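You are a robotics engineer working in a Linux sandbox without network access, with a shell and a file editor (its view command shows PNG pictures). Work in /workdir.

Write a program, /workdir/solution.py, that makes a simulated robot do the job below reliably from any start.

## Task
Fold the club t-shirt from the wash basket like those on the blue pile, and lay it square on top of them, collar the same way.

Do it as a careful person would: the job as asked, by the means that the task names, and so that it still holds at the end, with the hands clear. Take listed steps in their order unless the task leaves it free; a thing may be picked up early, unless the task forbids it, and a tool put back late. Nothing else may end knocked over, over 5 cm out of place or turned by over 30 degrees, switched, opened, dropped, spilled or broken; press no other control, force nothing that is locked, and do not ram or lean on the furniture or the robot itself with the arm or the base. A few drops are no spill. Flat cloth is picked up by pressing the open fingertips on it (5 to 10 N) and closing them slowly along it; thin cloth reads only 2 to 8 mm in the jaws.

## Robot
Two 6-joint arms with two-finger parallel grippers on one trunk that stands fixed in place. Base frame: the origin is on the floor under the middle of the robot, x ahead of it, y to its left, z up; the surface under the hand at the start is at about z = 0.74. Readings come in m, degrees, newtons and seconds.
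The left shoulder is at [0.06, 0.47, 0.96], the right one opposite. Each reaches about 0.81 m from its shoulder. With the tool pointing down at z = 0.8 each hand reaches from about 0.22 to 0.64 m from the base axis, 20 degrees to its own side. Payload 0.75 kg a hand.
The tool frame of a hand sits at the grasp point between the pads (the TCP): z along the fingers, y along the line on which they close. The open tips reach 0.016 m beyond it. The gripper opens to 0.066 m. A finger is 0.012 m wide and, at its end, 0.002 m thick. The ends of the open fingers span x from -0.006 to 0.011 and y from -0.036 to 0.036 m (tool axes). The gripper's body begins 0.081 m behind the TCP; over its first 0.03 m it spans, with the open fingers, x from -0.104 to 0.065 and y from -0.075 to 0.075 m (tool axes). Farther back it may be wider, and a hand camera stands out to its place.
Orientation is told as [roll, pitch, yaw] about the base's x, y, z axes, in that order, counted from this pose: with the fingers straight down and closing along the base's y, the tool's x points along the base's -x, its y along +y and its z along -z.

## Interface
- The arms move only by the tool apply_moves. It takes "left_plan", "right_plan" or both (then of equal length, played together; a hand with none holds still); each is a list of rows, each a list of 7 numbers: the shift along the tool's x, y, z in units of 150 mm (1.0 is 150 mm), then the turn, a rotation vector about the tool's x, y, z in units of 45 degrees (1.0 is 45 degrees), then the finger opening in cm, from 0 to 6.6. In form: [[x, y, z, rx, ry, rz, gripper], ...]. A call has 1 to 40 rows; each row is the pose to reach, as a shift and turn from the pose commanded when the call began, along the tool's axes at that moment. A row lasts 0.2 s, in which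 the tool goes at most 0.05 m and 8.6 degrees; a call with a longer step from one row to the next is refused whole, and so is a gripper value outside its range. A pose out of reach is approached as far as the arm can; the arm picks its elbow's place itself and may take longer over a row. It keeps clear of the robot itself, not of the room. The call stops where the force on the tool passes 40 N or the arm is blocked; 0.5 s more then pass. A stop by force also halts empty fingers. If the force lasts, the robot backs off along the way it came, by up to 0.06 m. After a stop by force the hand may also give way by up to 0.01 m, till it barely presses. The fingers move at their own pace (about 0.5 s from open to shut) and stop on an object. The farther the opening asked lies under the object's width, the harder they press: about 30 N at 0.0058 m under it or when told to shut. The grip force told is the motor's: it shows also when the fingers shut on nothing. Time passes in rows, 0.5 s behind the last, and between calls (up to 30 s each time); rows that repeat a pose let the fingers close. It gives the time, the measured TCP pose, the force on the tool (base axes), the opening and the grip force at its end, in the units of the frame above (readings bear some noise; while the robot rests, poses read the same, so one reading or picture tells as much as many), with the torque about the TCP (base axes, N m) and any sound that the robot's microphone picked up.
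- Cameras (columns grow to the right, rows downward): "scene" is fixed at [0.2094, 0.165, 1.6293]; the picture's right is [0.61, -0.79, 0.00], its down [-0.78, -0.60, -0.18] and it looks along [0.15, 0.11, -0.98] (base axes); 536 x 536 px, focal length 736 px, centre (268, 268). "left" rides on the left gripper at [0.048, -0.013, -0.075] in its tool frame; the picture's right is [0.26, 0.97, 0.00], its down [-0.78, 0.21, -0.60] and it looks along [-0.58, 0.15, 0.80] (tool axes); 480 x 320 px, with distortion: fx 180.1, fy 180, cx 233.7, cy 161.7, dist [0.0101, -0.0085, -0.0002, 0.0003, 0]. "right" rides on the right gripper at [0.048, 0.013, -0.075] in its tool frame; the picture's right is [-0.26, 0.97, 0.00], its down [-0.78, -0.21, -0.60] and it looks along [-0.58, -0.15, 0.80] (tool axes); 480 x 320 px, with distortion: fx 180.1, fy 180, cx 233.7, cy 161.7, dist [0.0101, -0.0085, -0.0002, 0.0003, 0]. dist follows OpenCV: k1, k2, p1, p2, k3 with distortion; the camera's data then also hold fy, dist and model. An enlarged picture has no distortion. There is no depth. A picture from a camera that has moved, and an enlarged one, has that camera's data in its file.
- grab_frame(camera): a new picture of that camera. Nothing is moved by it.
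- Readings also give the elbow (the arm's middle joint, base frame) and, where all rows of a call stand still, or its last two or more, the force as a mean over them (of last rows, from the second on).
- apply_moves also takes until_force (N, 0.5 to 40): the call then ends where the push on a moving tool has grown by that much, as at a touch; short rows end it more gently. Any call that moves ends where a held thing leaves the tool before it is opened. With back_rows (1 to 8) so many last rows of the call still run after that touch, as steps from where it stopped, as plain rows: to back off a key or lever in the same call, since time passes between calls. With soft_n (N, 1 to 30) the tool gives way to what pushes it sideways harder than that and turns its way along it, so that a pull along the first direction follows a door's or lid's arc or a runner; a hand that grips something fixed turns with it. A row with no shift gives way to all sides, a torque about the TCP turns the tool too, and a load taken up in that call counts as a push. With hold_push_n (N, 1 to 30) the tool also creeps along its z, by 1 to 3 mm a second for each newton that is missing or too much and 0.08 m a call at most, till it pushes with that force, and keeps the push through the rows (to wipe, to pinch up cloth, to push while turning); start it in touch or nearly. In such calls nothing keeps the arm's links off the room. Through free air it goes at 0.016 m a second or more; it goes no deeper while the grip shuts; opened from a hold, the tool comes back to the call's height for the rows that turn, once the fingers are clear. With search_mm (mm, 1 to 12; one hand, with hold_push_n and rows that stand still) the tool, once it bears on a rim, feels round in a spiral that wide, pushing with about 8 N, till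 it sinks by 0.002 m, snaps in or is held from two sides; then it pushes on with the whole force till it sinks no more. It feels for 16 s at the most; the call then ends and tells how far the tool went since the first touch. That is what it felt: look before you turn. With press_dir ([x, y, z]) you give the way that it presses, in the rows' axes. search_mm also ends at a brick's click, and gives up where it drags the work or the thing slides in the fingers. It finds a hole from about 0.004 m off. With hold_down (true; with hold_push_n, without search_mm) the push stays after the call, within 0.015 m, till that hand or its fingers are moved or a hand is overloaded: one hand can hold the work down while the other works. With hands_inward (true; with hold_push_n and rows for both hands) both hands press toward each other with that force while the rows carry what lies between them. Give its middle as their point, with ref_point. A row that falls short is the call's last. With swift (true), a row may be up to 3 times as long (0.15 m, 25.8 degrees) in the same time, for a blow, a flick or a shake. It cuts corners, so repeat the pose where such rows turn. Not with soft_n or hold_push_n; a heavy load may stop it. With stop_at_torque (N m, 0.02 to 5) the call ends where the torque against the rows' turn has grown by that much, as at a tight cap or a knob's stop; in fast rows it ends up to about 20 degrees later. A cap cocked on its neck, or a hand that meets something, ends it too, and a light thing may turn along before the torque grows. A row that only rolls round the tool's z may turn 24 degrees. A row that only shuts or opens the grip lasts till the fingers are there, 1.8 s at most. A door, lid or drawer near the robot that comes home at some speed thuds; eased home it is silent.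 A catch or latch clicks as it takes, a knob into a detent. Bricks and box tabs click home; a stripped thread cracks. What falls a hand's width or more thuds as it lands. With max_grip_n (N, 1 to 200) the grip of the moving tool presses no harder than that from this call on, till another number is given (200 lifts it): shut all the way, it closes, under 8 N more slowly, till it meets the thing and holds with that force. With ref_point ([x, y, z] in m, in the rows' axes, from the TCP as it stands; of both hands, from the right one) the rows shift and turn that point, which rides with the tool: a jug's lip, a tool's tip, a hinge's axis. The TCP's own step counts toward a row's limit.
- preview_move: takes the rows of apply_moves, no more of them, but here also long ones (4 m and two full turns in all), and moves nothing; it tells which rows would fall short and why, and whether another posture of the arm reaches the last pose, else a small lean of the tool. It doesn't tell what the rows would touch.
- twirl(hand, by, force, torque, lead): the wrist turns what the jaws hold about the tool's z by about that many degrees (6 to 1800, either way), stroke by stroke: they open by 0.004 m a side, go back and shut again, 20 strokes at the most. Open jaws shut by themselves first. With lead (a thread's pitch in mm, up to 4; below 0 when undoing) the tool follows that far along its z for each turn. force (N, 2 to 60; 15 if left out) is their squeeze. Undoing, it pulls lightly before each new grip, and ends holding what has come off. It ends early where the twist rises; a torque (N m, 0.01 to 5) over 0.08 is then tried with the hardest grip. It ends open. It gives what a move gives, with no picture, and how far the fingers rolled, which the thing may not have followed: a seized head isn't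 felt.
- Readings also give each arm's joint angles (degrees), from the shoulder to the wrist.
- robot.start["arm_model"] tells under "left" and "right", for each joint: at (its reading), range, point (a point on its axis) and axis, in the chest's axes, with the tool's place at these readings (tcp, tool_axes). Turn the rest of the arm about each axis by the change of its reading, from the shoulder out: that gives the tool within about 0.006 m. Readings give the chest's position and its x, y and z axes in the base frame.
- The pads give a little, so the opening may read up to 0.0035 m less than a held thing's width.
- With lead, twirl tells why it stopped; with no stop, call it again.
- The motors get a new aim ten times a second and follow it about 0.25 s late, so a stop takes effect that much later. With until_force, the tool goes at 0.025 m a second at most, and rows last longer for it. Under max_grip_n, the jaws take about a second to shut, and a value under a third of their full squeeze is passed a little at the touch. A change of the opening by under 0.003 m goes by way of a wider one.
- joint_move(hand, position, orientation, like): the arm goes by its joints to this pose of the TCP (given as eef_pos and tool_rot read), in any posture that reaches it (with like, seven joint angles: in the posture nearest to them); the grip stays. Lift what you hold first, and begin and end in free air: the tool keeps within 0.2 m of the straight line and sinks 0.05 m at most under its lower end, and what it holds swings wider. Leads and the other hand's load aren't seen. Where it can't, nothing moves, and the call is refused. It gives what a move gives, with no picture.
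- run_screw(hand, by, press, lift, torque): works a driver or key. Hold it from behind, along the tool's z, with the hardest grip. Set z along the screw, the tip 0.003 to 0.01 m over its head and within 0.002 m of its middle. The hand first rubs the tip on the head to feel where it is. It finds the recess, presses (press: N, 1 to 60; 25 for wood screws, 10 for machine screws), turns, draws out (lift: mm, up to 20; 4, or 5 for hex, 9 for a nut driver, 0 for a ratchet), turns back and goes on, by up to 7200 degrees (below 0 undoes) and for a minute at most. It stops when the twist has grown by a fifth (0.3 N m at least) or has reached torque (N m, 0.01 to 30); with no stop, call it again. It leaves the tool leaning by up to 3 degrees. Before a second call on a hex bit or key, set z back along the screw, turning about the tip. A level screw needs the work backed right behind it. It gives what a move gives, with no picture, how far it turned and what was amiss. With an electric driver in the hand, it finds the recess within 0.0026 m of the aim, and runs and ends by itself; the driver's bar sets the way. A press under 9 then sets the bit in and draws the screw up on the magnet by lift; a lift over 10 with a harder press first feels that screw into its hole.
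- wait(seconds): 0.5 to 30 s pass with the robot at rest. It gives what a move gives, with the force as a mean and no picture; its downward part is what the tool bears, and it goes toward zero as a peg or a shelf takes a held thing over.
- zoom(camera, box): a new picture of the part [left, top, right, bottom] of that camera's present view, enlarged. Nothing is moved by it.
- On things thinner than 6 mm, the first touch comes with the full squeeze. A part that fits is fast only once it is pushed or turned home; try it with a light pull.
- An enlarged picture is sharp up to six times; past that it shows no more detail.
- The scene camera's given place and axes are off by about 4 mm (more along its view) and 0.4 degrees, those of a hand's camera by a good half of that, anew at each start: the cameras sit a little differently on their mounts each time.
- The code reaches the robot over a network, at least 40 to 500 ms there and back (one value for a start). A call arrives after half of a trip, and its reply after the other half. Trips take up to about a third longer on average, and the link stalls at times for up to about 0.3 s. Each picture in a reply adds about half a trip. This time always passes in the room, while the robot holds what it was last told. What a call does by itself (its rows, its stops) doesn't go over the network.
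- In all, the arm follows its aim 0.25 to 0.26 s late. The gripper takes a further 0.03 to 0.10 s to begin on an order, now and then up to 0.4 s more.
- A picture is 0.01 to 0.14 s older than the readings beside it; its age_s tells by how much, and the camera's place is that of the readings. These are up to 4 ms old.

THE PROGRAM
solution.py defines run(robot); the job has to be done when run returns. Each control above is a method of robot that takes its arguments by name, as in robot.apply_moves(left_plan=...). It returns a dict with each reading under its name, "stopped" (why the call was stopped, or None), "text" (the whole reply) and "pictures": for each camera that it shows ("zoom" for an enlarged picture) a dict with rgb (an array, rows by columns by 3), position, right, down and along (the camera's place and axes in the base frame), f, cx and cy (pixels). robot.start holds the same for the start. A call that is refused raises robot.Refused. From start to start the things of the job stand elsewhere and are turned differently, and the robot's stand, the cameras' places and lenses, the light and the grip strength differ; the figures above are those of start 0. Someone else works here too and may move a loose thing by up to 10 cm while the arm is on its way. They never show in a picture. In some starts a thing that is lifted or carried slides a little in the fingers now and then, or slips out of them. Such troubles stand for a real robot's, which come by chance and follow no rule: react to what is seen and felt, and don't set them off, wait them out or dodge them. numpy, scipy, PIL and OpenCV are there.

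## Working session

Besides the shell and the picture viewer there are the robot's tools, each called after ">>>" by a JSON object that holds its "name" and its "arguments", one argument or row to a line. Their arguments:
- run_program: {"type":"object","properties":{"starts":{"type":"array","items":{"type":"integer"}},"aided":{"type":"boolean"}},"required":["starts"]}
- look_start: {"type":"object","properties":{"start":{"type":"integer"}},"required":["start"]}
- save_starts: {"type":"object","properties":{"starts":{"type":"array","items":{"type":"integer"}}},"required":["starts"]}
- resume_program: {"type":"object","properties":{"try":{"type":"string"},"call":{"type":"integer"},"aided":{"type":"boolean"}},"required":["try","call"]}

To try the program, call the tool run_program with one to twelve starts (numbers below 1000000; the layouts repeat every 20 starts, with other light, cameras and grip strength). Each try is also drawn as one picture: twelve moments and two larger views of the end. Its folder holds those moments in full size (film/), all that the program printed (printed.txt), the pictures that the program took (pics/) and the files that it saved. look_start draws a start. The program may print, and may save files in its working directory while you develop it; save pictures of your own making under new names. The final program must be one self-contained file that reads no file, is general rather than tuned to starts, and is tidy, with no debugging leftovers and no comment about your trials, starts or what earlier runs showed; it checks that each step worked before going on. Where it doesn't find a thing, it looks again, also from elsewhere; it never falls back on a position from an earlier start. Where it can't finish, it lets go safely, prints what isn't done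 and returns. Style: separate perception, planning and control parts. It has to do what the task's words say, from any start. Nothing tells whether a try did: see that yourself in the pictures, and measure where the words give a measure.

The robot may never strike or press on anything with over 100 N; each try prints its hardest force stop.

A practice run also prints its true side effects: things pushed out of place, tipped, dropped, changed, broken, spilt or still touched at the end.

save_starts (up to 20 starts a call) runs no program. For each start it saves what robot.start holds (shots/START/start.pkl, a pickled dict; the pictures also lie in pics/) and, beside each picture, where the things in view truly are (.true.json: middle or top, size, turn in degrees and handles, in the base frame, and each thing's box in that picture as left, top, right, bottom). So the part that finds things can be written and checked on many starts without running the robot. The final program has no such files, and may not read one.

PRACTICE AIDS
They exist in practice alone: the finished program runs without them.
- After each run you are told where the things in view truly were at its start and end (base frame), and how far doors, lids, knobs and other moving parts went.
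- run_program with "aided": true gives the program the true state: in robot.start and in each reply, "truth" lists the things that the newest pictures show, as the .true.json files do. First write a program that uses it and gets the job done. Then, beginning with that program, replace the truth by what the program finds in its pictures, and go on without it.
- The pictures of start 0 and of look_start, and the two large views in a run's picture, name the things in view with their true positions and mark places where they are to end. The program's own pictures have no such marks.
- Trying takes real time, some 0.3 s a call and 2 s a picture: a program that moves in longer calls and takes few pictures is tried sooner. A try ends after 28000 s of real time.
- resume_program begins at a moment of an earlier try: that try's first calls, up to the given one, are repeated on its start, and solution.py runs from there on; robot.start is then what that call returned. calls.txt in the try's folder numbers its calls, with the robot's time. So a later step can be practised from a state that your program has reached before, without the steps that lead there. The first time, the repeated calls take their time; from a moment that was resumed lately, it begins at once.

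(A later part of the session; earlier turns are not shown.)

```bash
cd /workdir && cat src/a_geometry.py src/b_perception.py
```

```text
"""Fold the t-shirt from the wash basket and lay it on the pile.

The basket is slid aside and the shirt is drawn out, spread face up, folded in
thirds and in half with both hands, and dragged onto the pile; the basket goes
back to its place. The file has five parts: geometry, perception, planning,
control and the job itself.
"""
from copy import copy
from typing import NamedTuple

import cv2
import numpy as np
from scipy import ndimage
from scipy.optimize import least_squares
from scipy.spatial import cKDTree
from scipy.spatial.transform import Rotation

# =============================================================================
# Geometry (metres and degrees; heights count from the table top)
# =============================================================================

TABLE_Z = 0.74
UP = np.array([0.0, 0.0, 1.0])
TOOL_DOWN = np.diag([-1.0, 1.0, -1.0])


class Setback(Exception):
    """A step did not work out; the job looks again and carries on from there."""


def length(v):
    return np.linalg.norm(v, axis=-1)


def unit(v):
    v = np.asarray(v, float)
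    return v / np.maximum(length(v), 1e-9)[..., None]


def heading(degrees):
    return np.array([np.cos(np.radians(degrees)), np.sin(np.radians(degrees))])


def bearing(v):
    return float(np.degrees(np.arctan2(v[1], v[0])))


def wrap(degrees, period=360):
    return (degrees + period / 2) % period - period / 2


def at(xy, height):
    return np.array([xy[0], xy[1], TABLE_Z + height])


def turn(axis, degrees):
    return cv2.Rodrigues(unit(axis) * np.radians(degrees))[0]


def pointing(yaw, tilt=0.0, roll=0.0):
    """Tool axes with the fingers closing square to `yaw`, tilted toward it and rolled to its left."""
    return turn(UP, yaw) @ turn([1, 0, 0], roll) @ turn([0, -1, 0], tilt) @ TOOL_DOWN


def depth_in(corners, points):
    """How far inside the polygon each point lies; negative outside it."""
    ring = np.float32(corners)
    return np.array([cv2.pointPolygonTest(ring, tuple(p), True) for p in np.atleast_2d(points).tolist()])


def angle_between(a, b):
    return np.degrees(np.arccos(np.clip((np.sum(a * b) - 1) / 2, -1, 1)))


class Place(NamedTuple):
    """A point on the table with a direction: own x along it, own y to its left."""
    xy: np.ndarray
    yaw: float

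    @property
    def axes(self):
        return np.array([heading(self.yaw), heading(self.yaw + 90)])

    def to_table(self, points):
        return self.xy + np.asarray(points) @ self.axes

    def to_own(self, points):
        return (np.asarray(points) - self.xy) @ self.axes.T

    def mirror(self, points):
        return self.to_table(self.to_own(points) * [1, -1])

    def shifted(self, x, y=0.0):
        return Place(self.to_table([x, y]), self.yaw)
# =============================================================================
# Perception
# =============================================================================

CLOTH_BLUE = 0.125
TABLE_SIZE = (0.604, 1.2)
BASKET_SIZE = np.array([0.23, 0.25])
BASKET_HEIGHT = 0.06

# How high the top of the cloth lies: spread, folded in thirds, folded in half, the pile, and the shirt on it.
FLAT, STRIP, PACKET, PILE, STACK = 0.006, 0.012, 0.02, 0.038, 0.068

# Outlines of the two fingers in the right hand's camera, as slopes of rays, by opening in cm.
FINGER_OUTLINES = {
    3.4: np.array([
        [(-2, 0.06), (-0.69, 0.06), (-0.23, -0.19), (-0.18, -0.11), (-0.35, 1), (-2, 1)],
        [(2, -0.34), (0.76, -0.29), (0.12, -0.29), (0.13, -0.20), (0.60, 1), (2, 1)]]),
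    6.6: np.array([
        [(-2, 0.42), (-0.88, 0.18), (-0.33, -0.14), (-0.28, -0.08), (-0.46, 1), (-2, 1)],
        [(2, -0.28), (0.92, -0.30), (0.31, -0.31), (0.32, -0.20), (0.98, 1), (2, 1)]]),
}


class Table(NamedTuple):
    """Where the table's edges are."""
    near: float
    left: float

    @property
    def far(self):
        return self.near + TABLE_SIZE[0]

    @property
    def right(self):
        return self.left - TABLE_SIZE[1]


# For each edge: the axis it bounds, and which way along that axis the table lies.
TABLE_SIDES = {'near': (0, 1), 'left': (1, -1), 'far': (0, -1)}


class Patch:
    """A rectangle of the table plane in square cells; arrays over it are indexed [x, y]."""

    def __init__(self, low, high, cell):
        self.low, self.cell = np.array(low, float), cell
        ticks = [np.arange(a, b, cell) for a, b in zip(low, high)]
        self.xy = np.stack(np.meshgrid(*ticks, indexing='ij'), -1)

    @classmethod
    def around(cls, xy, radius, cell):
        return cls(xy - radius, xy + radius + cell / 2, cell)

    def sample(self, image, xy, beyond=0.0):
        index = np.moveaxis((np.atleast_2d(xy) - self.low) / self.cell, -1, 0)
        return ndimage.map_coordinates(np.asarray(image, np.float32), index, order=1, cval=beyond)

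    def disc(self, radius):
        size = 2 * round(radius / self.cell) + 1
        return cv2.getStructuringElement(cv2.MORPH_ELLIPSE, (size, size))

    def morph(self, mask, operation, radius):
        return cv2.morphologyEx(mask.astype(np.uint8), operation, self.disc(radius)) > 0

    def blur(self, image, sigma):
        return cv2.GaussianBlur(np.asarray(image, np.float32), (0, 0), sigma / self.cell)


def blueness(colour):
    return (colour[..., 2] - colour[..., 0]) / (colour[..., 2] + colour[..., 0] + 0.2)


def redness(colour):
    return (colour[..., 0] - colour[..., 1]) / (colour[..., 0] + colour[..., 1] + 0.2)


def finger_outlines(hand, opening):
    (narrow, inner), (wide, outer) = FINGER_OUTLINES.items()
    return (inner + (outer - inner) * (opening - narrow) / (wide - narrow)) * [1 if hand == 'right' else -1, 1]


class View:
    """A picture and its camera. Colours are scaled so that the bare table is white."""

    def __init__(self, picture, hand=None, opening=None):
        self.position = np.array(picture['position'], float)
        self.axes = np.column_stack([picture[k] for k in ('right', 'down', 'along')])
        self.focal = np.array([picture['f'], picture.get('fy', picture['f'])])
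        self.centre = np.array([picture['cx'], picture['cy']]) - 0.5
        self.radial = np.array(picture.get('dist', (0, 0))[:2])
        rgb = np.asarray(picture['rgb'], np.float32)
        self.fingers = [] if hand is None else np.int32(self.centre + self.focal * finger_outlines(hand, opening))
        self.free = np.full(rgb.shape[:2], 255, np.uint8)
        for finger in self.fingers:
            cv2.fillPoly(self.free, [finger], 0)
        self.free = cv2.erode(self.free, np.ones((round(0.11 * self.focal[0]),) * 2, np.uint8))
        plain = rgb[(self.free > 0) & (rgb[..., 2] < 1.15 * rgb[..., 0] + 5)]
        if len(plain) < 200:
            raise Setback('a camera is covered')
        self.colour = rgb / plain[plain[:, 2] >= np.percentile(plain[:, 2], 80)].mean(0)
        self.correction = np.zeros(6)

    def correct(self, change):
        """Turn the camera by a rotation vector (the first three numbers) and shift it."""
        self.mount = self.position  #DBG
        self.correction = change
        self.axes, self.position = cv2.Rodrigues(change[:3])[0] @ self.axes, self.position + change[3:]

    @property
    def cloth_at_tips(self):
        """Whether cloth shows right beside a fingertip."""
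        blue, reach = blueness(self.colour) > CLOTH_BLUE, round(0.09 * self.focal[0])
        tips = (finger[2] for finger in self.fingers)
        return any(blue[v - reach:v + reach, u - reach:u + reach].mean() > 0.06 for u, v in tips)

    def pixels(self, xy, height=0.0):
        points = np.concatenate([xy, np.full(xy.shape[:-1] + (1,), TABLE_Z + height)], -1)
        rays = (points - self.position) @ self.axes
        slopes = rays[..., :2] / np.maximum(rays[..., 2:], 1e-3)
        square = np.minimum(np.sum(slopes ** 2, -1, keepdims=True), 3.5)
        slopes = slopes * (1 + square * (self.radial[0] + square * self.radial[1]))
        return np.clip(self.centre + self.focal * slopes, -9999, 9999).astype(np.float32)

    def top(self, patch, height=0.0):
        """The patch as seen from above at that height: its colours, and where it is in sight."""
        pixels = self.pixels(patch.xy, height)
        colour = cv2.remap(self.colour, pixels, None, cv2.INTER_LINEAR,
                           borderMode=cv2.BORDER_REPLICATE)
        return colour, cv2.remap(self.free, pixels, None, cv2.INTER_LINEAR) == 255

    def box_around(self, xy):
        """A box of the picture's own shape that holds these table points with room to spare."""
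        pixels, frame = self.pixels(xy), np.array(self.free.shape[::-1])
        size = frame * min(1, np.max((np.ptp(pixels, axis=0) + 24) / frame))
        low = np.clip((pixels.min(0) + pixels.max(0) - size) / 2, 0, frame - size)
        return [int(value) for value in (*low, *(low + size))]


def edge_points(view, side, low, high):
    """Points along the table's edge on that side, sought between `low` and `high`."""
    axis, inward = TABLE_SIDES[side]
    corners = np.array([[0.1, -1.3], [0.95, 0.6]])
    corners[:, axis] = low, high
    patch = Patch(*corners, 0.004)
    colour, seen = view.top(patch)
    seen &= blueness(colour) <= 1.5 * CLOTH_BLUE
    light = patch.blur(colour[..., 0], 0.004)
    step = inward * (np.roll(light, -2, axis) - np.roll(light, 2, axis))
    step *= patch.morph(seen, cv2.MORPH_ERODE, 0.016) & (np.roll(light, -4 * inward, axis) > 0.55)
    step, xy = np.moveaxis(step, axis, 0)[4:-4], np.moveaxis(patch.xy, axis, 0)[4:-4]
    rows, columns = np.indices(step.shape)
    lines = []
    for slope in np.arange(-0.16, 0.161, 0.008):
        sheared = rows + np.round(slope * (columns - columns.mean())).astype(int)
        votes = np.clip(step[sheared % len(step), columns], 0, 0.25).sum(1)
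        lines.append((votes.max(), sheared[votes.argmax()]))
    line = max(lines, key=lambda entry: entry[0])[1]
    band = np.clip(line + np.arange(-3, 4)[:, None], 0, len(step) - 1), columns[:7]
    strength = step[band].max(0)
    weight = np.maximum(step[band] - 0.5 * strength, 0)[..., None] + 1e-9
    points = ((weight * xy[band]).sum(0) / weight.sum(0))[strength > 0.12]
    points = points[patch.sample(seen, points - 0.024 * inward * np.eye(2)[axis]) > 0.99]
    return points if len(points) >= 18 else points[:0]


def find_table(view):
    """The near and left edges of the table in the fixed camera's view."""
    near, left = edge_points(view, 'near', 0.05, 0.45), edge_points(view, 'left', -0.2, 0.7)
    if not len(near) or not len(left):
        raise Setback("the table's edges are not in sight")
    return Table(near=np.median(near[:, 0]), left=np.median(left[:, 1]))


def register(view, table, basket, usual=None):
    """Correct a hand camera's axes and place so that the table's edges run true.

    `usual` is the turn, in the camera's own axes, that a like view called for; with it one edge will do.
    """
    edges = {}
    for side in TABLE_SIDES:
        points = edge_points(view, side, getattr(table, side) - 0.15, getattr(table, side) + 0.15)
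        if side == 'far':
            points = points[length(points - basket.xy) > 0.25]
        if len(points) > 30:
            edges[side] = np.array([at(xy, 0) for xy in points]) - view.position
    expected = np.zeros(6) if usual is None else np.append(view.axes @ usual, np.zeros(3))
    trust = np.repeat([0.05 if usual is None else 0.35, 1.5], 3)

    def errors(change, side):
        rays, position = edges[side] @ cv2.Rodrigues(change[:3])[0].T, view.position + change[3:]
        axis = TABLE_SIDES[side][0]
        return position[axis] + rays[:, axis] * (TABLE_Z - position[2]) / rays[:, 2] - getattr(table, side)

    def misfit(change):
        nearness = {side: 0.8 / length(rays) ** 2 for side, rays in edges.items()}
        return np.concatenate([trust * (change - expected)]
                              + [nearness[side] * errors(change, side) for side in edges])

    change = least_squares(misfit, expected, loss='soft_l1', f_scale=0.01).x
    edges = {side: rays for side, rays in edges.items() if np.median(np.abs(errors(change, side))) < 0.02}
    change = least_squares(misfit, change, loss='soft_l1', f_scale=0.01).x
    if len(edges) < (2 if usual is None else 1) or length(change[:3]) > 0.2 or length(change[3:]) > 0.05:
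        raise Setback("the table's edges are not in sight")
    log('register', np.degrees(change[:3]).round(1), 'own', np.degrees(change[:3] @ view.axes).round(1), {s: (len(edges[s]), round(float(np.median(errors(change, s))), 3), round(float(np.std(errors(change, s))), 3)) for s in edges}, change[3:])  #DBG
    view.correct(change)


def basket_rim():
    """Points along the middle of the basket's rim, in the basket's own axes."""
    radius = 0.028
    core = BASKET_SIZE / 2 - radius
    outer = np.array([heading(a) for a in range(0, 360, 4)])
    outer /= np.abs(outer / (core + radius)).max(1, keepdims=True)
    inner = np.clip(outer, -core, core)
    return inner + radius * unit(outer - inner)


def find_basket(view, near_xy, within=0.13):
    """The basket's place from its bright rim. Its own x points away from the robot."""
    patch = Patch.around(np.asarray(near_xy), within + 0.171, 0.003)
    colour, seen = view.top(patch, BASKET_HEIGHT)
    light = patch.blur(colour[..., 1] + colour[..., 2], 0.002) / 2
    ridge = cv2.morphologyEx(light, cv2.MORPH_TOPHAT, patch.disc(0.012))
    ridge = np.minimum(ridge / 0.1, 1) * seen * (light > 0.55) * (blueness(colour) < CLOTH_BLUE)
    ridge, rim, fits = patch.blur(ridge, 0.002), basket_rim(), []
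    for yaw in range(-46, 47, 2):
        stamp = np.zeros((115, 115), np.float32)
        cells = np.round(Place(np.zeros(2), yaw).to_table(rim) / patch.cell).astype(int) + 57
        stamp[tuple(cells.T)] = 1 / len(rim)
        scores = cv2.matchTemplate(ridge, stamp, cv2.TM_CCORR)
        i, j = np.unravel_index(scores.argmax(), scores.shape)
        fits.append((scores[i, j], Place(patch.xy[i + 57, j + 57], yaw)))
    score, place = max(fits, key=lambda fit: fit[0])
    log('basket', round(float(score), 2), place)  #DBG
    return place if score > 0.25 else None


class Outline(NamedTuple):
    """Points along the edge of a shape, with the directions that point out of it."""
    points: np.ndarray
    normals: np.ndarray

    @classmethod
    def of_polygon(cls, corners, spacing=0.008):
        """The corners go round anticlockwise."""
        ring = np.vstack([corners, corners[:1]])
        run = np.concatenate([[0], np.cumsum(length(np.diff(ring, axis=0)))])
        marks = np.linspace(0, run[-1], round(run[-1] / spacing), endpoint=False)
        points = np.column_stack([np.interp(marks, run, column) for column in ring.T])
        along = unit(np.roll(points, -1, 0) - np.roll(points, 1, 0))
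        return cls(points, along[:, ::-1] * [1, -1])

    def part(self, keep):
        return Outline(self.points[keep], self.normals[keep])

    def placed(self, place):
        return Outline(place.to_table(self.points), self.normals @ place.axes)
< truncated lines 352-471 >
...rint_cells) * patch.cell ** 2
        self.emblem = print_cells.mean(0) if self.emblem_area > 1e-4 else None
        rings = cv2.findContours(mask.astype(np.uint8), cv2.RETR_EXTERNAL, cv2.CHAIN_APPROX_NONE)[0]
        ring = patch.low + patch.cell * max(rings, key=len)[:, 0, ::-1]
        edge = Outline.of_polygon(ndimage.gaussian_filter1d(ring, 1.2, axis=0, mode='wrap'), 0.004)
        edge = Outline(edge.points + edge.normals * patch.cell / 2, edge.normals)
        in_sight = patch.sample(cover.bare | mask, edge.points + 0.006 * edge.normals) > 0.5
        self.hidden_edge = 0.004 * np.sum(~in_sight)
        self.edge = Edge(*(edge.part(in_sight) if in_sight.sum() > 20 else edge))
        self._distances = patch.cell * cv2.distanceTransform(np.uint8(~mask), cv2.DIST_L2, 5)

    def distance(self, xy):
        return self.cover.patch.sample(self._distances, xy, beyond=1.0)

    def creases(self):
        """Long straight stretches of the edge that run along the table; the cloth is on their left."""
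        hull = cv2.convexHull(self.edge.points.astype(np.float32))
        corners = cv2.approxPolyDP(hull, 0.018, True)[:, 0]
        for start, end in zip(corners, np.roll(corners, -1, 0)):
            if abs(end[1] - start[1]) > 0.22:
                stretch = np.linspace([0, 0], [length(end - start), 0], 40)
                line = self.edge.snap(Outline(stretch, np.tile([0, -1], (40, 1))),
                                      Place(start, bearing(end - start)))
                if 0.004 * np.sum(np.abs(line.to_own(self.edge.points)[:, 1]) < 0.012) > 0.27:
                    yield line

    def tip(self, direction, near=None, within=0.07):
        """The point of the edge that stands out farthest that way, if need be near a given point."""
        points = self.edge.points
        if near is not None:
            distance = length(points - near)
            points = points[distance <= max(within, distance.min())]
        return points[np.argmax(points @ direction)]

    def corners(self, direction):
        """The corners of the cloth, sharp ones that stand out that way first."""
        def merit(tip):
            fullness = np.sum(length(self.cells - tip) < 0.045) * (self.cover.patch.cell / 0.045) ** 2 / np.pi
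            return tip @ direction - 2.5 * max(fullness - 0.3, 0)

        corners = []
        for tip in sorted((self.tip(heading(a)) for a in range(0, 360, 15)), key=merit, reverse=True):
            if all(length(tip - other) > 0.05 for other in corners):
                corners.append(tip)
        return corners

    def inward(self, tip):
        """The direction from a tip into the cloth behind it."""
        return unit(self.cells[length(self.cells - tip) < 0.06].mean(0) - tip)

    def behind(self, tip):
        """Where to pinch to get hold of a tip."""
        return tip + 0.025 * self.inward(tip)


def find_cloths(view, table, thickness, besides=None):
    """The pieces of cloth on the table, the largest first, leaving out the folded `besides`."""
    patch = Patch((table.near - 0.08, table.right + 0.03), (table.far + 0.04, table.left + 0.08), 0.002)
    cover = Cover(view, patch, thickness)
    wanted = cover.cloth if besides is None else cover.cloth & ~besides.holds(patch.xy, 0.012)
    labels, _ = ndimage.label(wanted)
    areas = np.bincount(labels.ravel())[1:] * patch.cell ** 2
    return [Cloth(cover, labels == k + 1) for k in np.argsort(-areas) if areas[k] > 0.009]


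def shift_seen(view, cloth, xy):
    """Where a close view has the cloth round a point, less where the map has it; and the misfit."""
    close = Cover(view, Patch.around(xy, 0.1, 0.002), cloth.cover.thickness)
    weight = np.exp(-0.5 * (length(close.patch.xy - xy) / 0.045) ** 2) * (close.seen & ~close.dark)
    weight = np.float32(weight / max(weight.sum(), 1))
    wide = Patch.around(xy, 0.13, 0.002)
    mapped = wide.blur(cloth.cover.patch.sample(cloth.cover.dye, wide.xy), 0.002)
    dye = close.patch.blur(close.dye, 0.003)
    misfit = (cv2.matchTemplate(mapped ** 2, weight, cv2.TM_CCORR) + np.sum(weight * dye ** 2)
              - 2 * cv2.matchTemplate(mapped, weight * dye, cv2.TM_CCORR))
    shifts = -Patch.around(np.zeros(2), 0.03, 0.002).xy
    best = np.unravel_index(np.argmin(misfit + 15 * length(shifts) ** 2), misfit.shape)
    show('close', view, Patch.around(xy, 0.1, 0.001), None, [cloth.edge.points + shifts[best]], [xy, xy + shifts[best]], f'{shifts[best]} {misfit[best]:.3f}', cloth.cover.thickness)  #DBG
    return shifts[best], misfit[best]


class Lie:
    """A reading of the cloth as the flat shirt, with what is beyond a crease folded over or under."""

    def __init__(self, cloth, place, crease):
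        if crease.to_own(place.to_table([HEM_X / 3, 0]))[1] < 0:
            place = Place(crease.mirror(place.xy), wrap(2 * crease.yaw - place.yaw))
        self.cloth, self.place, self.crease = cloth, place, crease
        flat = SHIRT.placed(place)
        self.beyond = crease.to_own(flat.points)[:, 1] < 0
        outline = flat.mirrored(crease, self.beyond)
        self.agreement = cloth.edge.agreement(outline, 0.012)
        cut = Outline(cloth.edge.points, cloth.edge.normals).part(crease.to_own(cloth.edge.points)[:, 1] > 0.02)
        explained = Edge(*outline).agreement(cut, 0.013).mean()
        missing = np.clip(cloth.distance(outline.points) / 0.04 - 0.25, 0, 1).mean()
        cells = cloth.cells[::197]
        depths = [depth_in(SHIRT_CORNERS, place.to_own(xy)) for xy in (cells, crease.mirror(cells))]
        self.spill = np.mean(np.max(depths, axis=0) < -0.015)
        self.face_up = cloth.emblem is not None and \
            length(cloth.emblem - self.where(EMBLEM)) < 0.09 - 0.045 * min(cloth.emblem_area / EMBLEM_AREA, 1)
        self.score = explained - missing - self.spill - 0.03 * heading(place.yaw)[1]
        if cloth.emblem_area > 1e-3:
            self.score += 0.1 if self.face_up else -0.2
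        self.outline, self.parts = outline, (explained, missing)  #DBG

    def where(self, own, place=None):
        """Where a point of the shirt lies."""
        xy = (place or self.place).to_table(own)
        return xy if self.crease.to_own(xy)[1] > 0 else self.crease.mirror(xy)

    def _is_free(self, own, margin):
        """Whether the part on the other side of the crease leaves this point of the shirt alone."""
        opposite = self.place.to_own(self.crease.mirror(self.place.to_table(own)))
        return depth_in(SHIRT_CORNERS, opposite)[0] < -margin

    def _corner(self, own, inner, within):
        """Where to pinch the corner of the cloth that stands for this corner of the shirt."""
        xy = self.where(own)
        tip = self.cloth.tip(unit(xy - self.where(inner)), xy, within + 0.015)
        return self.cloth.behind(tip) if length(tip - xy) < within else None

    def _on_crease(self, own):
        return self.crease.to_own(self.where(own))[1] < 0.06

    def hem_corner(self, side):
        own = np.array([HEM_X, side * HEM_Y])
        if self._is_free(own, 0.0) or self._on_crease(own):
            return self._corner(own, own + [0.05, -0.03 * side], 0.075)
        return None

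    def cuff_across(self, side):
        """The cuff diagonally across from that hem corner, unless the crease runs between the two."""
        own = CUFF * [1, -side]
        if self._on_crease(own):
            usable = not self._on_crease([HEM_X, side * HEM_Y])
        else:
            usable = self._is_free(own, 0.0)
        return self._corner(own, own + [0, 0.04 * side], 0.045) if usable else None

    def free_shoulder(self, side):
        for own in np.array([(-0.042, 0.115), (-0.032, 0.088), (-0.058, 0.15), (-0.075, 0.18)]) * [1, side]:
            xy, points = self.where(own, self.top), self.cloth.edge.points
            rim = points[length(points - self.where(own + [0.03, 0])).argmin()]
            if self._is_free(own, 0.008) and length(rim - xy) < 0.06:
                inward = self.cloth.inward(rim)
                xy = xy + (0.021 - (xy - rim) @ inward) * inward
                on_cloth = self.cloth.distance(xy) == 0 and length(points - xy).min() > 0.012
                return xy if on_cloth else self.cloth.behind(rim)
        return None

    def folded(self, side):
        """What share of that side's edge lies close by the crease or beyond it."""
        points = self.place.to_table(SHIRT.points[SHIRT.points[:, 1] * side > 0.1])
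        return np.mean(self.crease.to_own(points)[:, 1] < 0.03)

    def _fitted(self, keep, reach):
        keep = keep & ~self.beyond
        return self.cloth.edge.snap(SHIRT.part(keep), self.place, (reach,) * 4) if keep.sum() > 15 else self.place

    @property
    def top(self):
        """The shirt's place as its collar and shoulders have it."""
        x, y = SHIRT.points.T
        return self._fitted((x > -0.06) & (np.abs(y) < 0.17), 0.01)

    def bottom(self, side):
        """The shirt's place as the hem corner of that side has it."""
        x, y = SHIRT.points.T
        return self._fitted((x < -0.28) & (y * side > 0), 0.015)

    def shows(self, x_range, y_range):
        """How well the stretch of the shirt's edge within these own coordinates is seen."""
        x, y = SHIRT.points.T
        keep = (min(x_range) <= x) & (x <= max(x_range)) & (min(y_range) <= y) & (y <= max(y_range))
        return self.agreement[keep].mean()

    def collar(self):
        return self.shows((-0.02, 0.02), (-0.06, 0.06))

    def shoulder(self, side):
        return self.shows((-0.06, 0.02), (0.055 * side, 0.15 * side))

    def sleeve(self, side):
        return self.shows((-0.19, 0), (0.16 * side, 0.3 * side))

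    def flank(self, side):
        return self.shows((-0.41, -0.25), (0.14 * side, 0.2 * side))

    def hem(self, side):
        return self.shows((-0.45, -0.418), (0, 0.155 * side))


def read_lie(cloth):
    """The best reading of the cloth, with no crease or with one along a straight edge."""
    nowhere = Place(cloth.centre - [0, 2], 0.0)
    lies = [Lie(cloth, place, nowhere) for place in cloth.edge.candidates(SHIRT)]
    for crease in cloth.creases():
        crease = crease.shifted(0, -0.004)
        cut = Outline(cloth.edge.points, cloth.edge.normals).part(crease.to_own(cloth.edge.points)[:, 1] > 0.02)
        unfolded = Edge(*np.hstack([cut, cut.mirrored(crease)]))
        lies += [Lie(cloth, place, crease) for place in unfolded.candidates(SHIRT, 60)]
    return max(lies, key=lambda lie: lie.score)


def find_emblem(cover, near, share=0.55):
    """The place of the emblem nearest to `near` of which that share shows, facing about the same way."""
    labels, count = ndimage.label(cover.red)
    blots = [cover.patch.xy[labels == k + 1] for k in range(count)]
    blots = [cells for cells in blots if len(cells) * cover.patch.cell ** 2 > share * EMBLEM_AREA]
    cells = min(blots, key=lambda cells: length(cells.mean(0) - near.xy), default=None)
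    if cells is None or length(cells.mean(0) - near.xy) > 0.125:
        return None
    narrow_way = np.linalg.eigh(np.cov(cells.T))[1][:, 0]
    return Place(cells.mean(0), near.yaw + wrap(bearing(narrow_way) - near.yaw, 180))


class Folded:
    """A shirt that is folded to a rectangle: its middle, its size, and how neat it is."""

    def __init__(self, cloth, yaw=None):
        self.cloth, self.thickness = cloth, cloth.cover.thickness
        sides = cv2.minAreaRect(cloth.cells[::7].astype(np.float32))[1]
        if yaw is not None:
            sides = np.ptp(Place(cloth.centre, yaw).to_own(cloth.edge.points), axis=0)
        outline = folded_outline(max(sides), min(sides) - 0.01)
        places = [p for p in cloth.edge.candidates(outline) if yaw is None or abs(wrap(p.yaw - yaw)) < 45]
        self._measure(max(places, key=lambda p: cloth.edge.agreement(outline.placed(p)).mean(),
                          default=Place(cloth.centre, yaw)))
        for _ in range(2):
            self._measure(cloth.edge.snap(self.outline, self.neck, reaches=(0.03,) * 4))
        self._judge()

    @property
    def neck(self):
        return self.place.shifted(self.long / 2 - COLLAR_X)

    @property
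    def outline(self):
        return folded_outline(self.long, self.wide)

    def _measure(self, place):
        points = place.to_own(self.cloth.edge.points)
        normals = self.cloth.edge.normals @ place.axes.T

        def side(direction):
            facing = normals @ direction
            return np.median(points[facing >= min(0.85, facing.max())] @ direction)

        top, bottom = points[:, 0].max(), -side([-1, 0])
        left, right = side([0, 1]), -side([0, -1])
        self.long, self.wide = max(top - bottom, 0.1), max(left - right, 0.05)
        self.place = place.shifted((top + bottom) / 2, (left + right) / 2)

    def _judge(self):
        cover, points = self.cloth.cover, self.neck.to_own(self.cloth.edge.points)
        depths = depth_in(self.outline.points, points[points[:, 0] < -0.025])
        self.bulge, self.dent = -depths.min(initial=0), depths.max(initial=0)
        furrows = cover.patch.xy[cover.furrows()]
        from_neck = length(furrows - self.neck.xy)
        emblem = find_emblem(cover, self.neck.shifted(*EMBLEM))
        on_show = self.holds(furrows, -0.018) & (from_neck > 0.06) & (from_neck < 0.22) \
            & (np.abs((emblem or self.neck).to_own(furrows)[:, 1]) < 0.06)
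        self.wrinkled = on_show.sum() * cover.patch.cell ** 2
        self.emblem = emblem and Place(self.neck.to_own(emblem.xy), emblem.yaw - self.place.yaw)

    def holds(self, xy, margin=0.0):
        half = np.array([self.long, self.wide]) / 2 + margin
        return (np.abs(self.place.to_own(xy)) <= half).all(-1)

    def surroundings(self, margin):
        """The corners of a rectangle that leaves that margin round the shirt."""
        half = np.array([self.long, self.wide]) / 2 + margin
        return self.place.to_table(half * [(1, 1), (-1, 1), (-1, -1), (1, -1)])

    def follow(self, view, table):
        """The shirt as it lies now, near its place and maybe touching another; None if it lost its shape."""
        cloths = find_cloths(view, table, self.thickness)
        emblem = cloths and find_emblem(cloths[0].cover, self.neck.shifted(*self.emblem.xy), 0.3)
        if not emblem:
            return None
        cloth = min(cloths, key=lambda cloth: cloth.distance(emblem.xy))
        neck = Place(emblem.xy, emblem.yaw - self.emblem.yaw).shifted(*-self.emblem.xy)
        guess = neck  #DBG
        neck = cloth.edge.snap(self.outline, neck, reaches=(0.01,) * 4)
        log('follow', neck.shifted(COLLAR_X - self.long / 2), guess.to_own(neck.xy), round(neck.yaw - guess.yaw, 1), cloth.edge.agreement(self.outline.placed(neck)).mean().round(2))  #DBG
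        if cloth.edge.agreement(self.outline.placed(neck)).mean() < 0.45:
            return None
        moved = copy(self)
        moved.cloth, moved.place = cloth, neck.shifted(COLLAR_X - self.long / 2)
        cloth.view = view  #DBG
        return moved
```

```bash
cd /workdir && sed -n 255,382p src/b_perception.py
```

```text
    def placed(self, place):
        return Outline(place.to_table(self.points), self.normals @ place.axes)

    def mirrored(self, line, where=True):
        flip = np.reshape(where, (-1, 1))
        return Outline(np.where(flip, line.mirror(self.points), self.points),
                       np.where(flip, Place(np.zeros(2), line.yaw).mirror(self.normals), self.normals))


# The cut of the shirt. Its own origin is the neck, and x runs from the hem to the collar.
HALF_SHIRT = np.array([
    (0.0, 0.0), (0.003, 0.03), (0.013, 0.051), (-0.002, 0.066), (-0.029, 0.135), (-0.058, 0.19),
    (-0.097, 0.244), (-0.182, 0.196), (-0.171, 0.158), (-0.37, 0.154), (-0.422, 0.159)])
SHIRT_CORNERS = np.vstack([HALF_SHIRT, HALF_SHIRT[:0:-1] * [1, -1]])
SHIRT = Outline.of_polygon(SHIRT_CORNERS)
HEM_X, HEM_Y = HALF_SHIRT[-1]
CUFF = HALF_SHIRT[6]
COLLAR_X = HALF_SHIRT[:, 0].max()
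SHIRT_LENGTH = COLLAR_X - HEM_X
EMBLEM, EMBLEM_AREA = np.array([-0.098, 0.0]), 0.0022


def folded_outline(long, wide):
    """The outline of a shirt folded to that size, collar showing."""
    top, wide = HALF_SHIRT[:7], min(wide, 0.3)
    shoulder = (np.interp(wide / 2, top[:, 1], top[:, 0]), wide / 2)
    half = np.vstack([top[top[:, 1] < wide / 2], shoulder, (COLLAR_X - long, wide / 2)])
    return Outline.of_polygon(np.vstack([half, half[:0:-1] * [1, -1]]))


class Cover:
    """Where cloth, bare table and the red of the emblem show on a patch.

    For a thing of some thickness the cloth is its footprint.
    """

    def __init__(self, view, patch, thickness):
        self.patch, self.thickness = patch, thickness
        self.cloth = np.ones(patch.xy.shape[:2], bool)
        self.bare = ~self.cloth
        for height in (0.004, thickness):
            colour, self.seen = view.top(patch, height)
            self.dye = np.clip(blueness(colour) / (2 * CLOTH_BLUE), 0, 1)
            self.red = patch.morph(self.seen & (redness(colour) > 0.25), cv2.MORPH_OPEN, 0.003)
            dyed = patch.morph(self.seen & (self.dye > 0.5), cv2.MORPH_OPEN, 0.003) | self.red
            printed = patch.morph(self.red, cv2.MORPH_DILATE, 0.04)
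            dyed |= printed & patch.morph(dyed, cv2.MORPH_CLOSE, 0.03)
            dyed = ndimage.binary_fill_holes(dyed)
            self.dark = patch.morph(~dyed & (colour[..., 0] < 0.3), cv2.MORPH_OPEN, 0.006)
            self.cloth &= dyed
            self.bare |= self.seen & ~dyed
        self.shade = colour[..., 2]

    def furrows(self):
        """Where plain cloth shows the narrow shadow of a wrinkle."""
        plain = self.patch.morph(self.cloth & (self.dye > 0.95), cv2.MORPH_ERODE, 0.006)
        light = self.patch.blur(self.shade, 0.002)
        around = cv2.morphologyEx(light * plain, cv2.MORPH_CLOSE, self.patch.disc(0.012))
        return plain & (light < 0.86 * around)


class Edge:
    """The seen edge of a piece of cloth, onto which outlines can be fitted."""

    def __init__(self, points, normals):
        self.points, self.normals = points, normals
        self._tree = cKDTree(np.hstack([points, 0.02 * normals]))

    def gaps(self, outline):
        """How far each point of the outline is from a like-facing bit of edge, and from which."""
        return self._tree.query(np.hstack([outline.points, 0.02 * outline.normals]))

    def agreement(self, outline, tolerance=0.01):
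        return np.exp(-0.5 * (self.gaps(outline)[0] / tolerance) ** 2)

    def snap(self, outline, place, reaches=(0.025, 0.02, 0.015, 0.012, 0.012, 0.012)):
        """The place near the given one at which the outline lies best on the edge."""
        for reach in reaches:
            placed = outline.placed(place)
            gaps, nearest = self.gaps(placed)
            weight = 1 / (1 + (gaps / reach) ** 2) ** 2
            points, normals = placed.points, self.normals[nearest]
            pivot = weight @ points / weight.sum()
            swing = np.sum((points - pivot) * normals[:, ::-1] * [1, -1], 1)
            design = np.column_stack([normals, swing / 0.1])
            errors = np.sum((self.points[nearest] - points) * normals, 1)
            step = np.linalg.solve(design.T * weight @ design + 0.2 * np.eye(3),
                                   design.T * weight @ errors)
            motion = Place(pivot + step[:2], np.degrees(step[2] / 0.1))
            place = Place(motion.to_table(place.xy - pivot), wrap(place.yaw + motion.yaw))
        return place

    def candidates(self, outline, count=30):
        """Places at which much of the outline runs along the edge."""
        ballot, found = Patch.around(self.points.mean(0), 0.5, 0.01), []
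        size = len(ballot.xy)
        for yaw in range(-180, 180, 5):
            turned = outline.placed(Place(np.zeros(2), yaw))
            own, seen = np.nonzero(turned.normals @ self.normals.T > 0.95)
            origins = self.points[seen] - turned.points[own]
            cells = np.round((origins - ballot.low) / ballot.cell).astype(int)
            cells = cells[((cells >= 0) & (cells < size)).all(1)]
            votes = np.bincount(cells @ [size, 1], minlength=size * size).reshape(size, size)
            votes = ballot.blur(votes, 0.011)
            for _ in range(2):
                i, j = np.unravel_index(votes.argmax(), votes.shape)
                found.append((votes[i, j], Place(ballot.xy[i, j], yaw)))
                votes[max(i - 4, 0):i + 5, max(j - 4, 0):j + 5] = 0
        found.sort(key=lambda entry: -entry[0])
        return [self.snap(outline, place) for _, place in found[:count]]


class Cloth:
    """One piece of cloth as it lies on the table."""

    def __init__(self, cover, mask):
        self.cover, patch = cover, cover.patch
        self.cells = patch.xy[mask]
        self.centre = self.cells.mean(0)
        self.area = len(self.cells) * patch.cell ** 2
        print_cells = patch.xy[cover.red & mask]
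        self.emblem_area = len(print_cells) * patch.cell ** 2
        self.emblem = print_cells.mean(0) if self.emblem_area > 1e-4 else None
        rings = cv2.findContours(mask.astype(np.uint8), cv2.RETR_EXTERNAL, cv2.CHAIN_APPROX_NONE)[0]
        ring = patch.low + patch.cell * max(rings, key=len)[:, 0, ::-1]
        edge = Outline.of_polygon(ndimage.gaussian_filter1d(ring, 1.2, axis=0, mode='wrap'), 0.004)
        edge = Outline(edge.points + edge.normals * patch.cell / 2, edge.normals)
```

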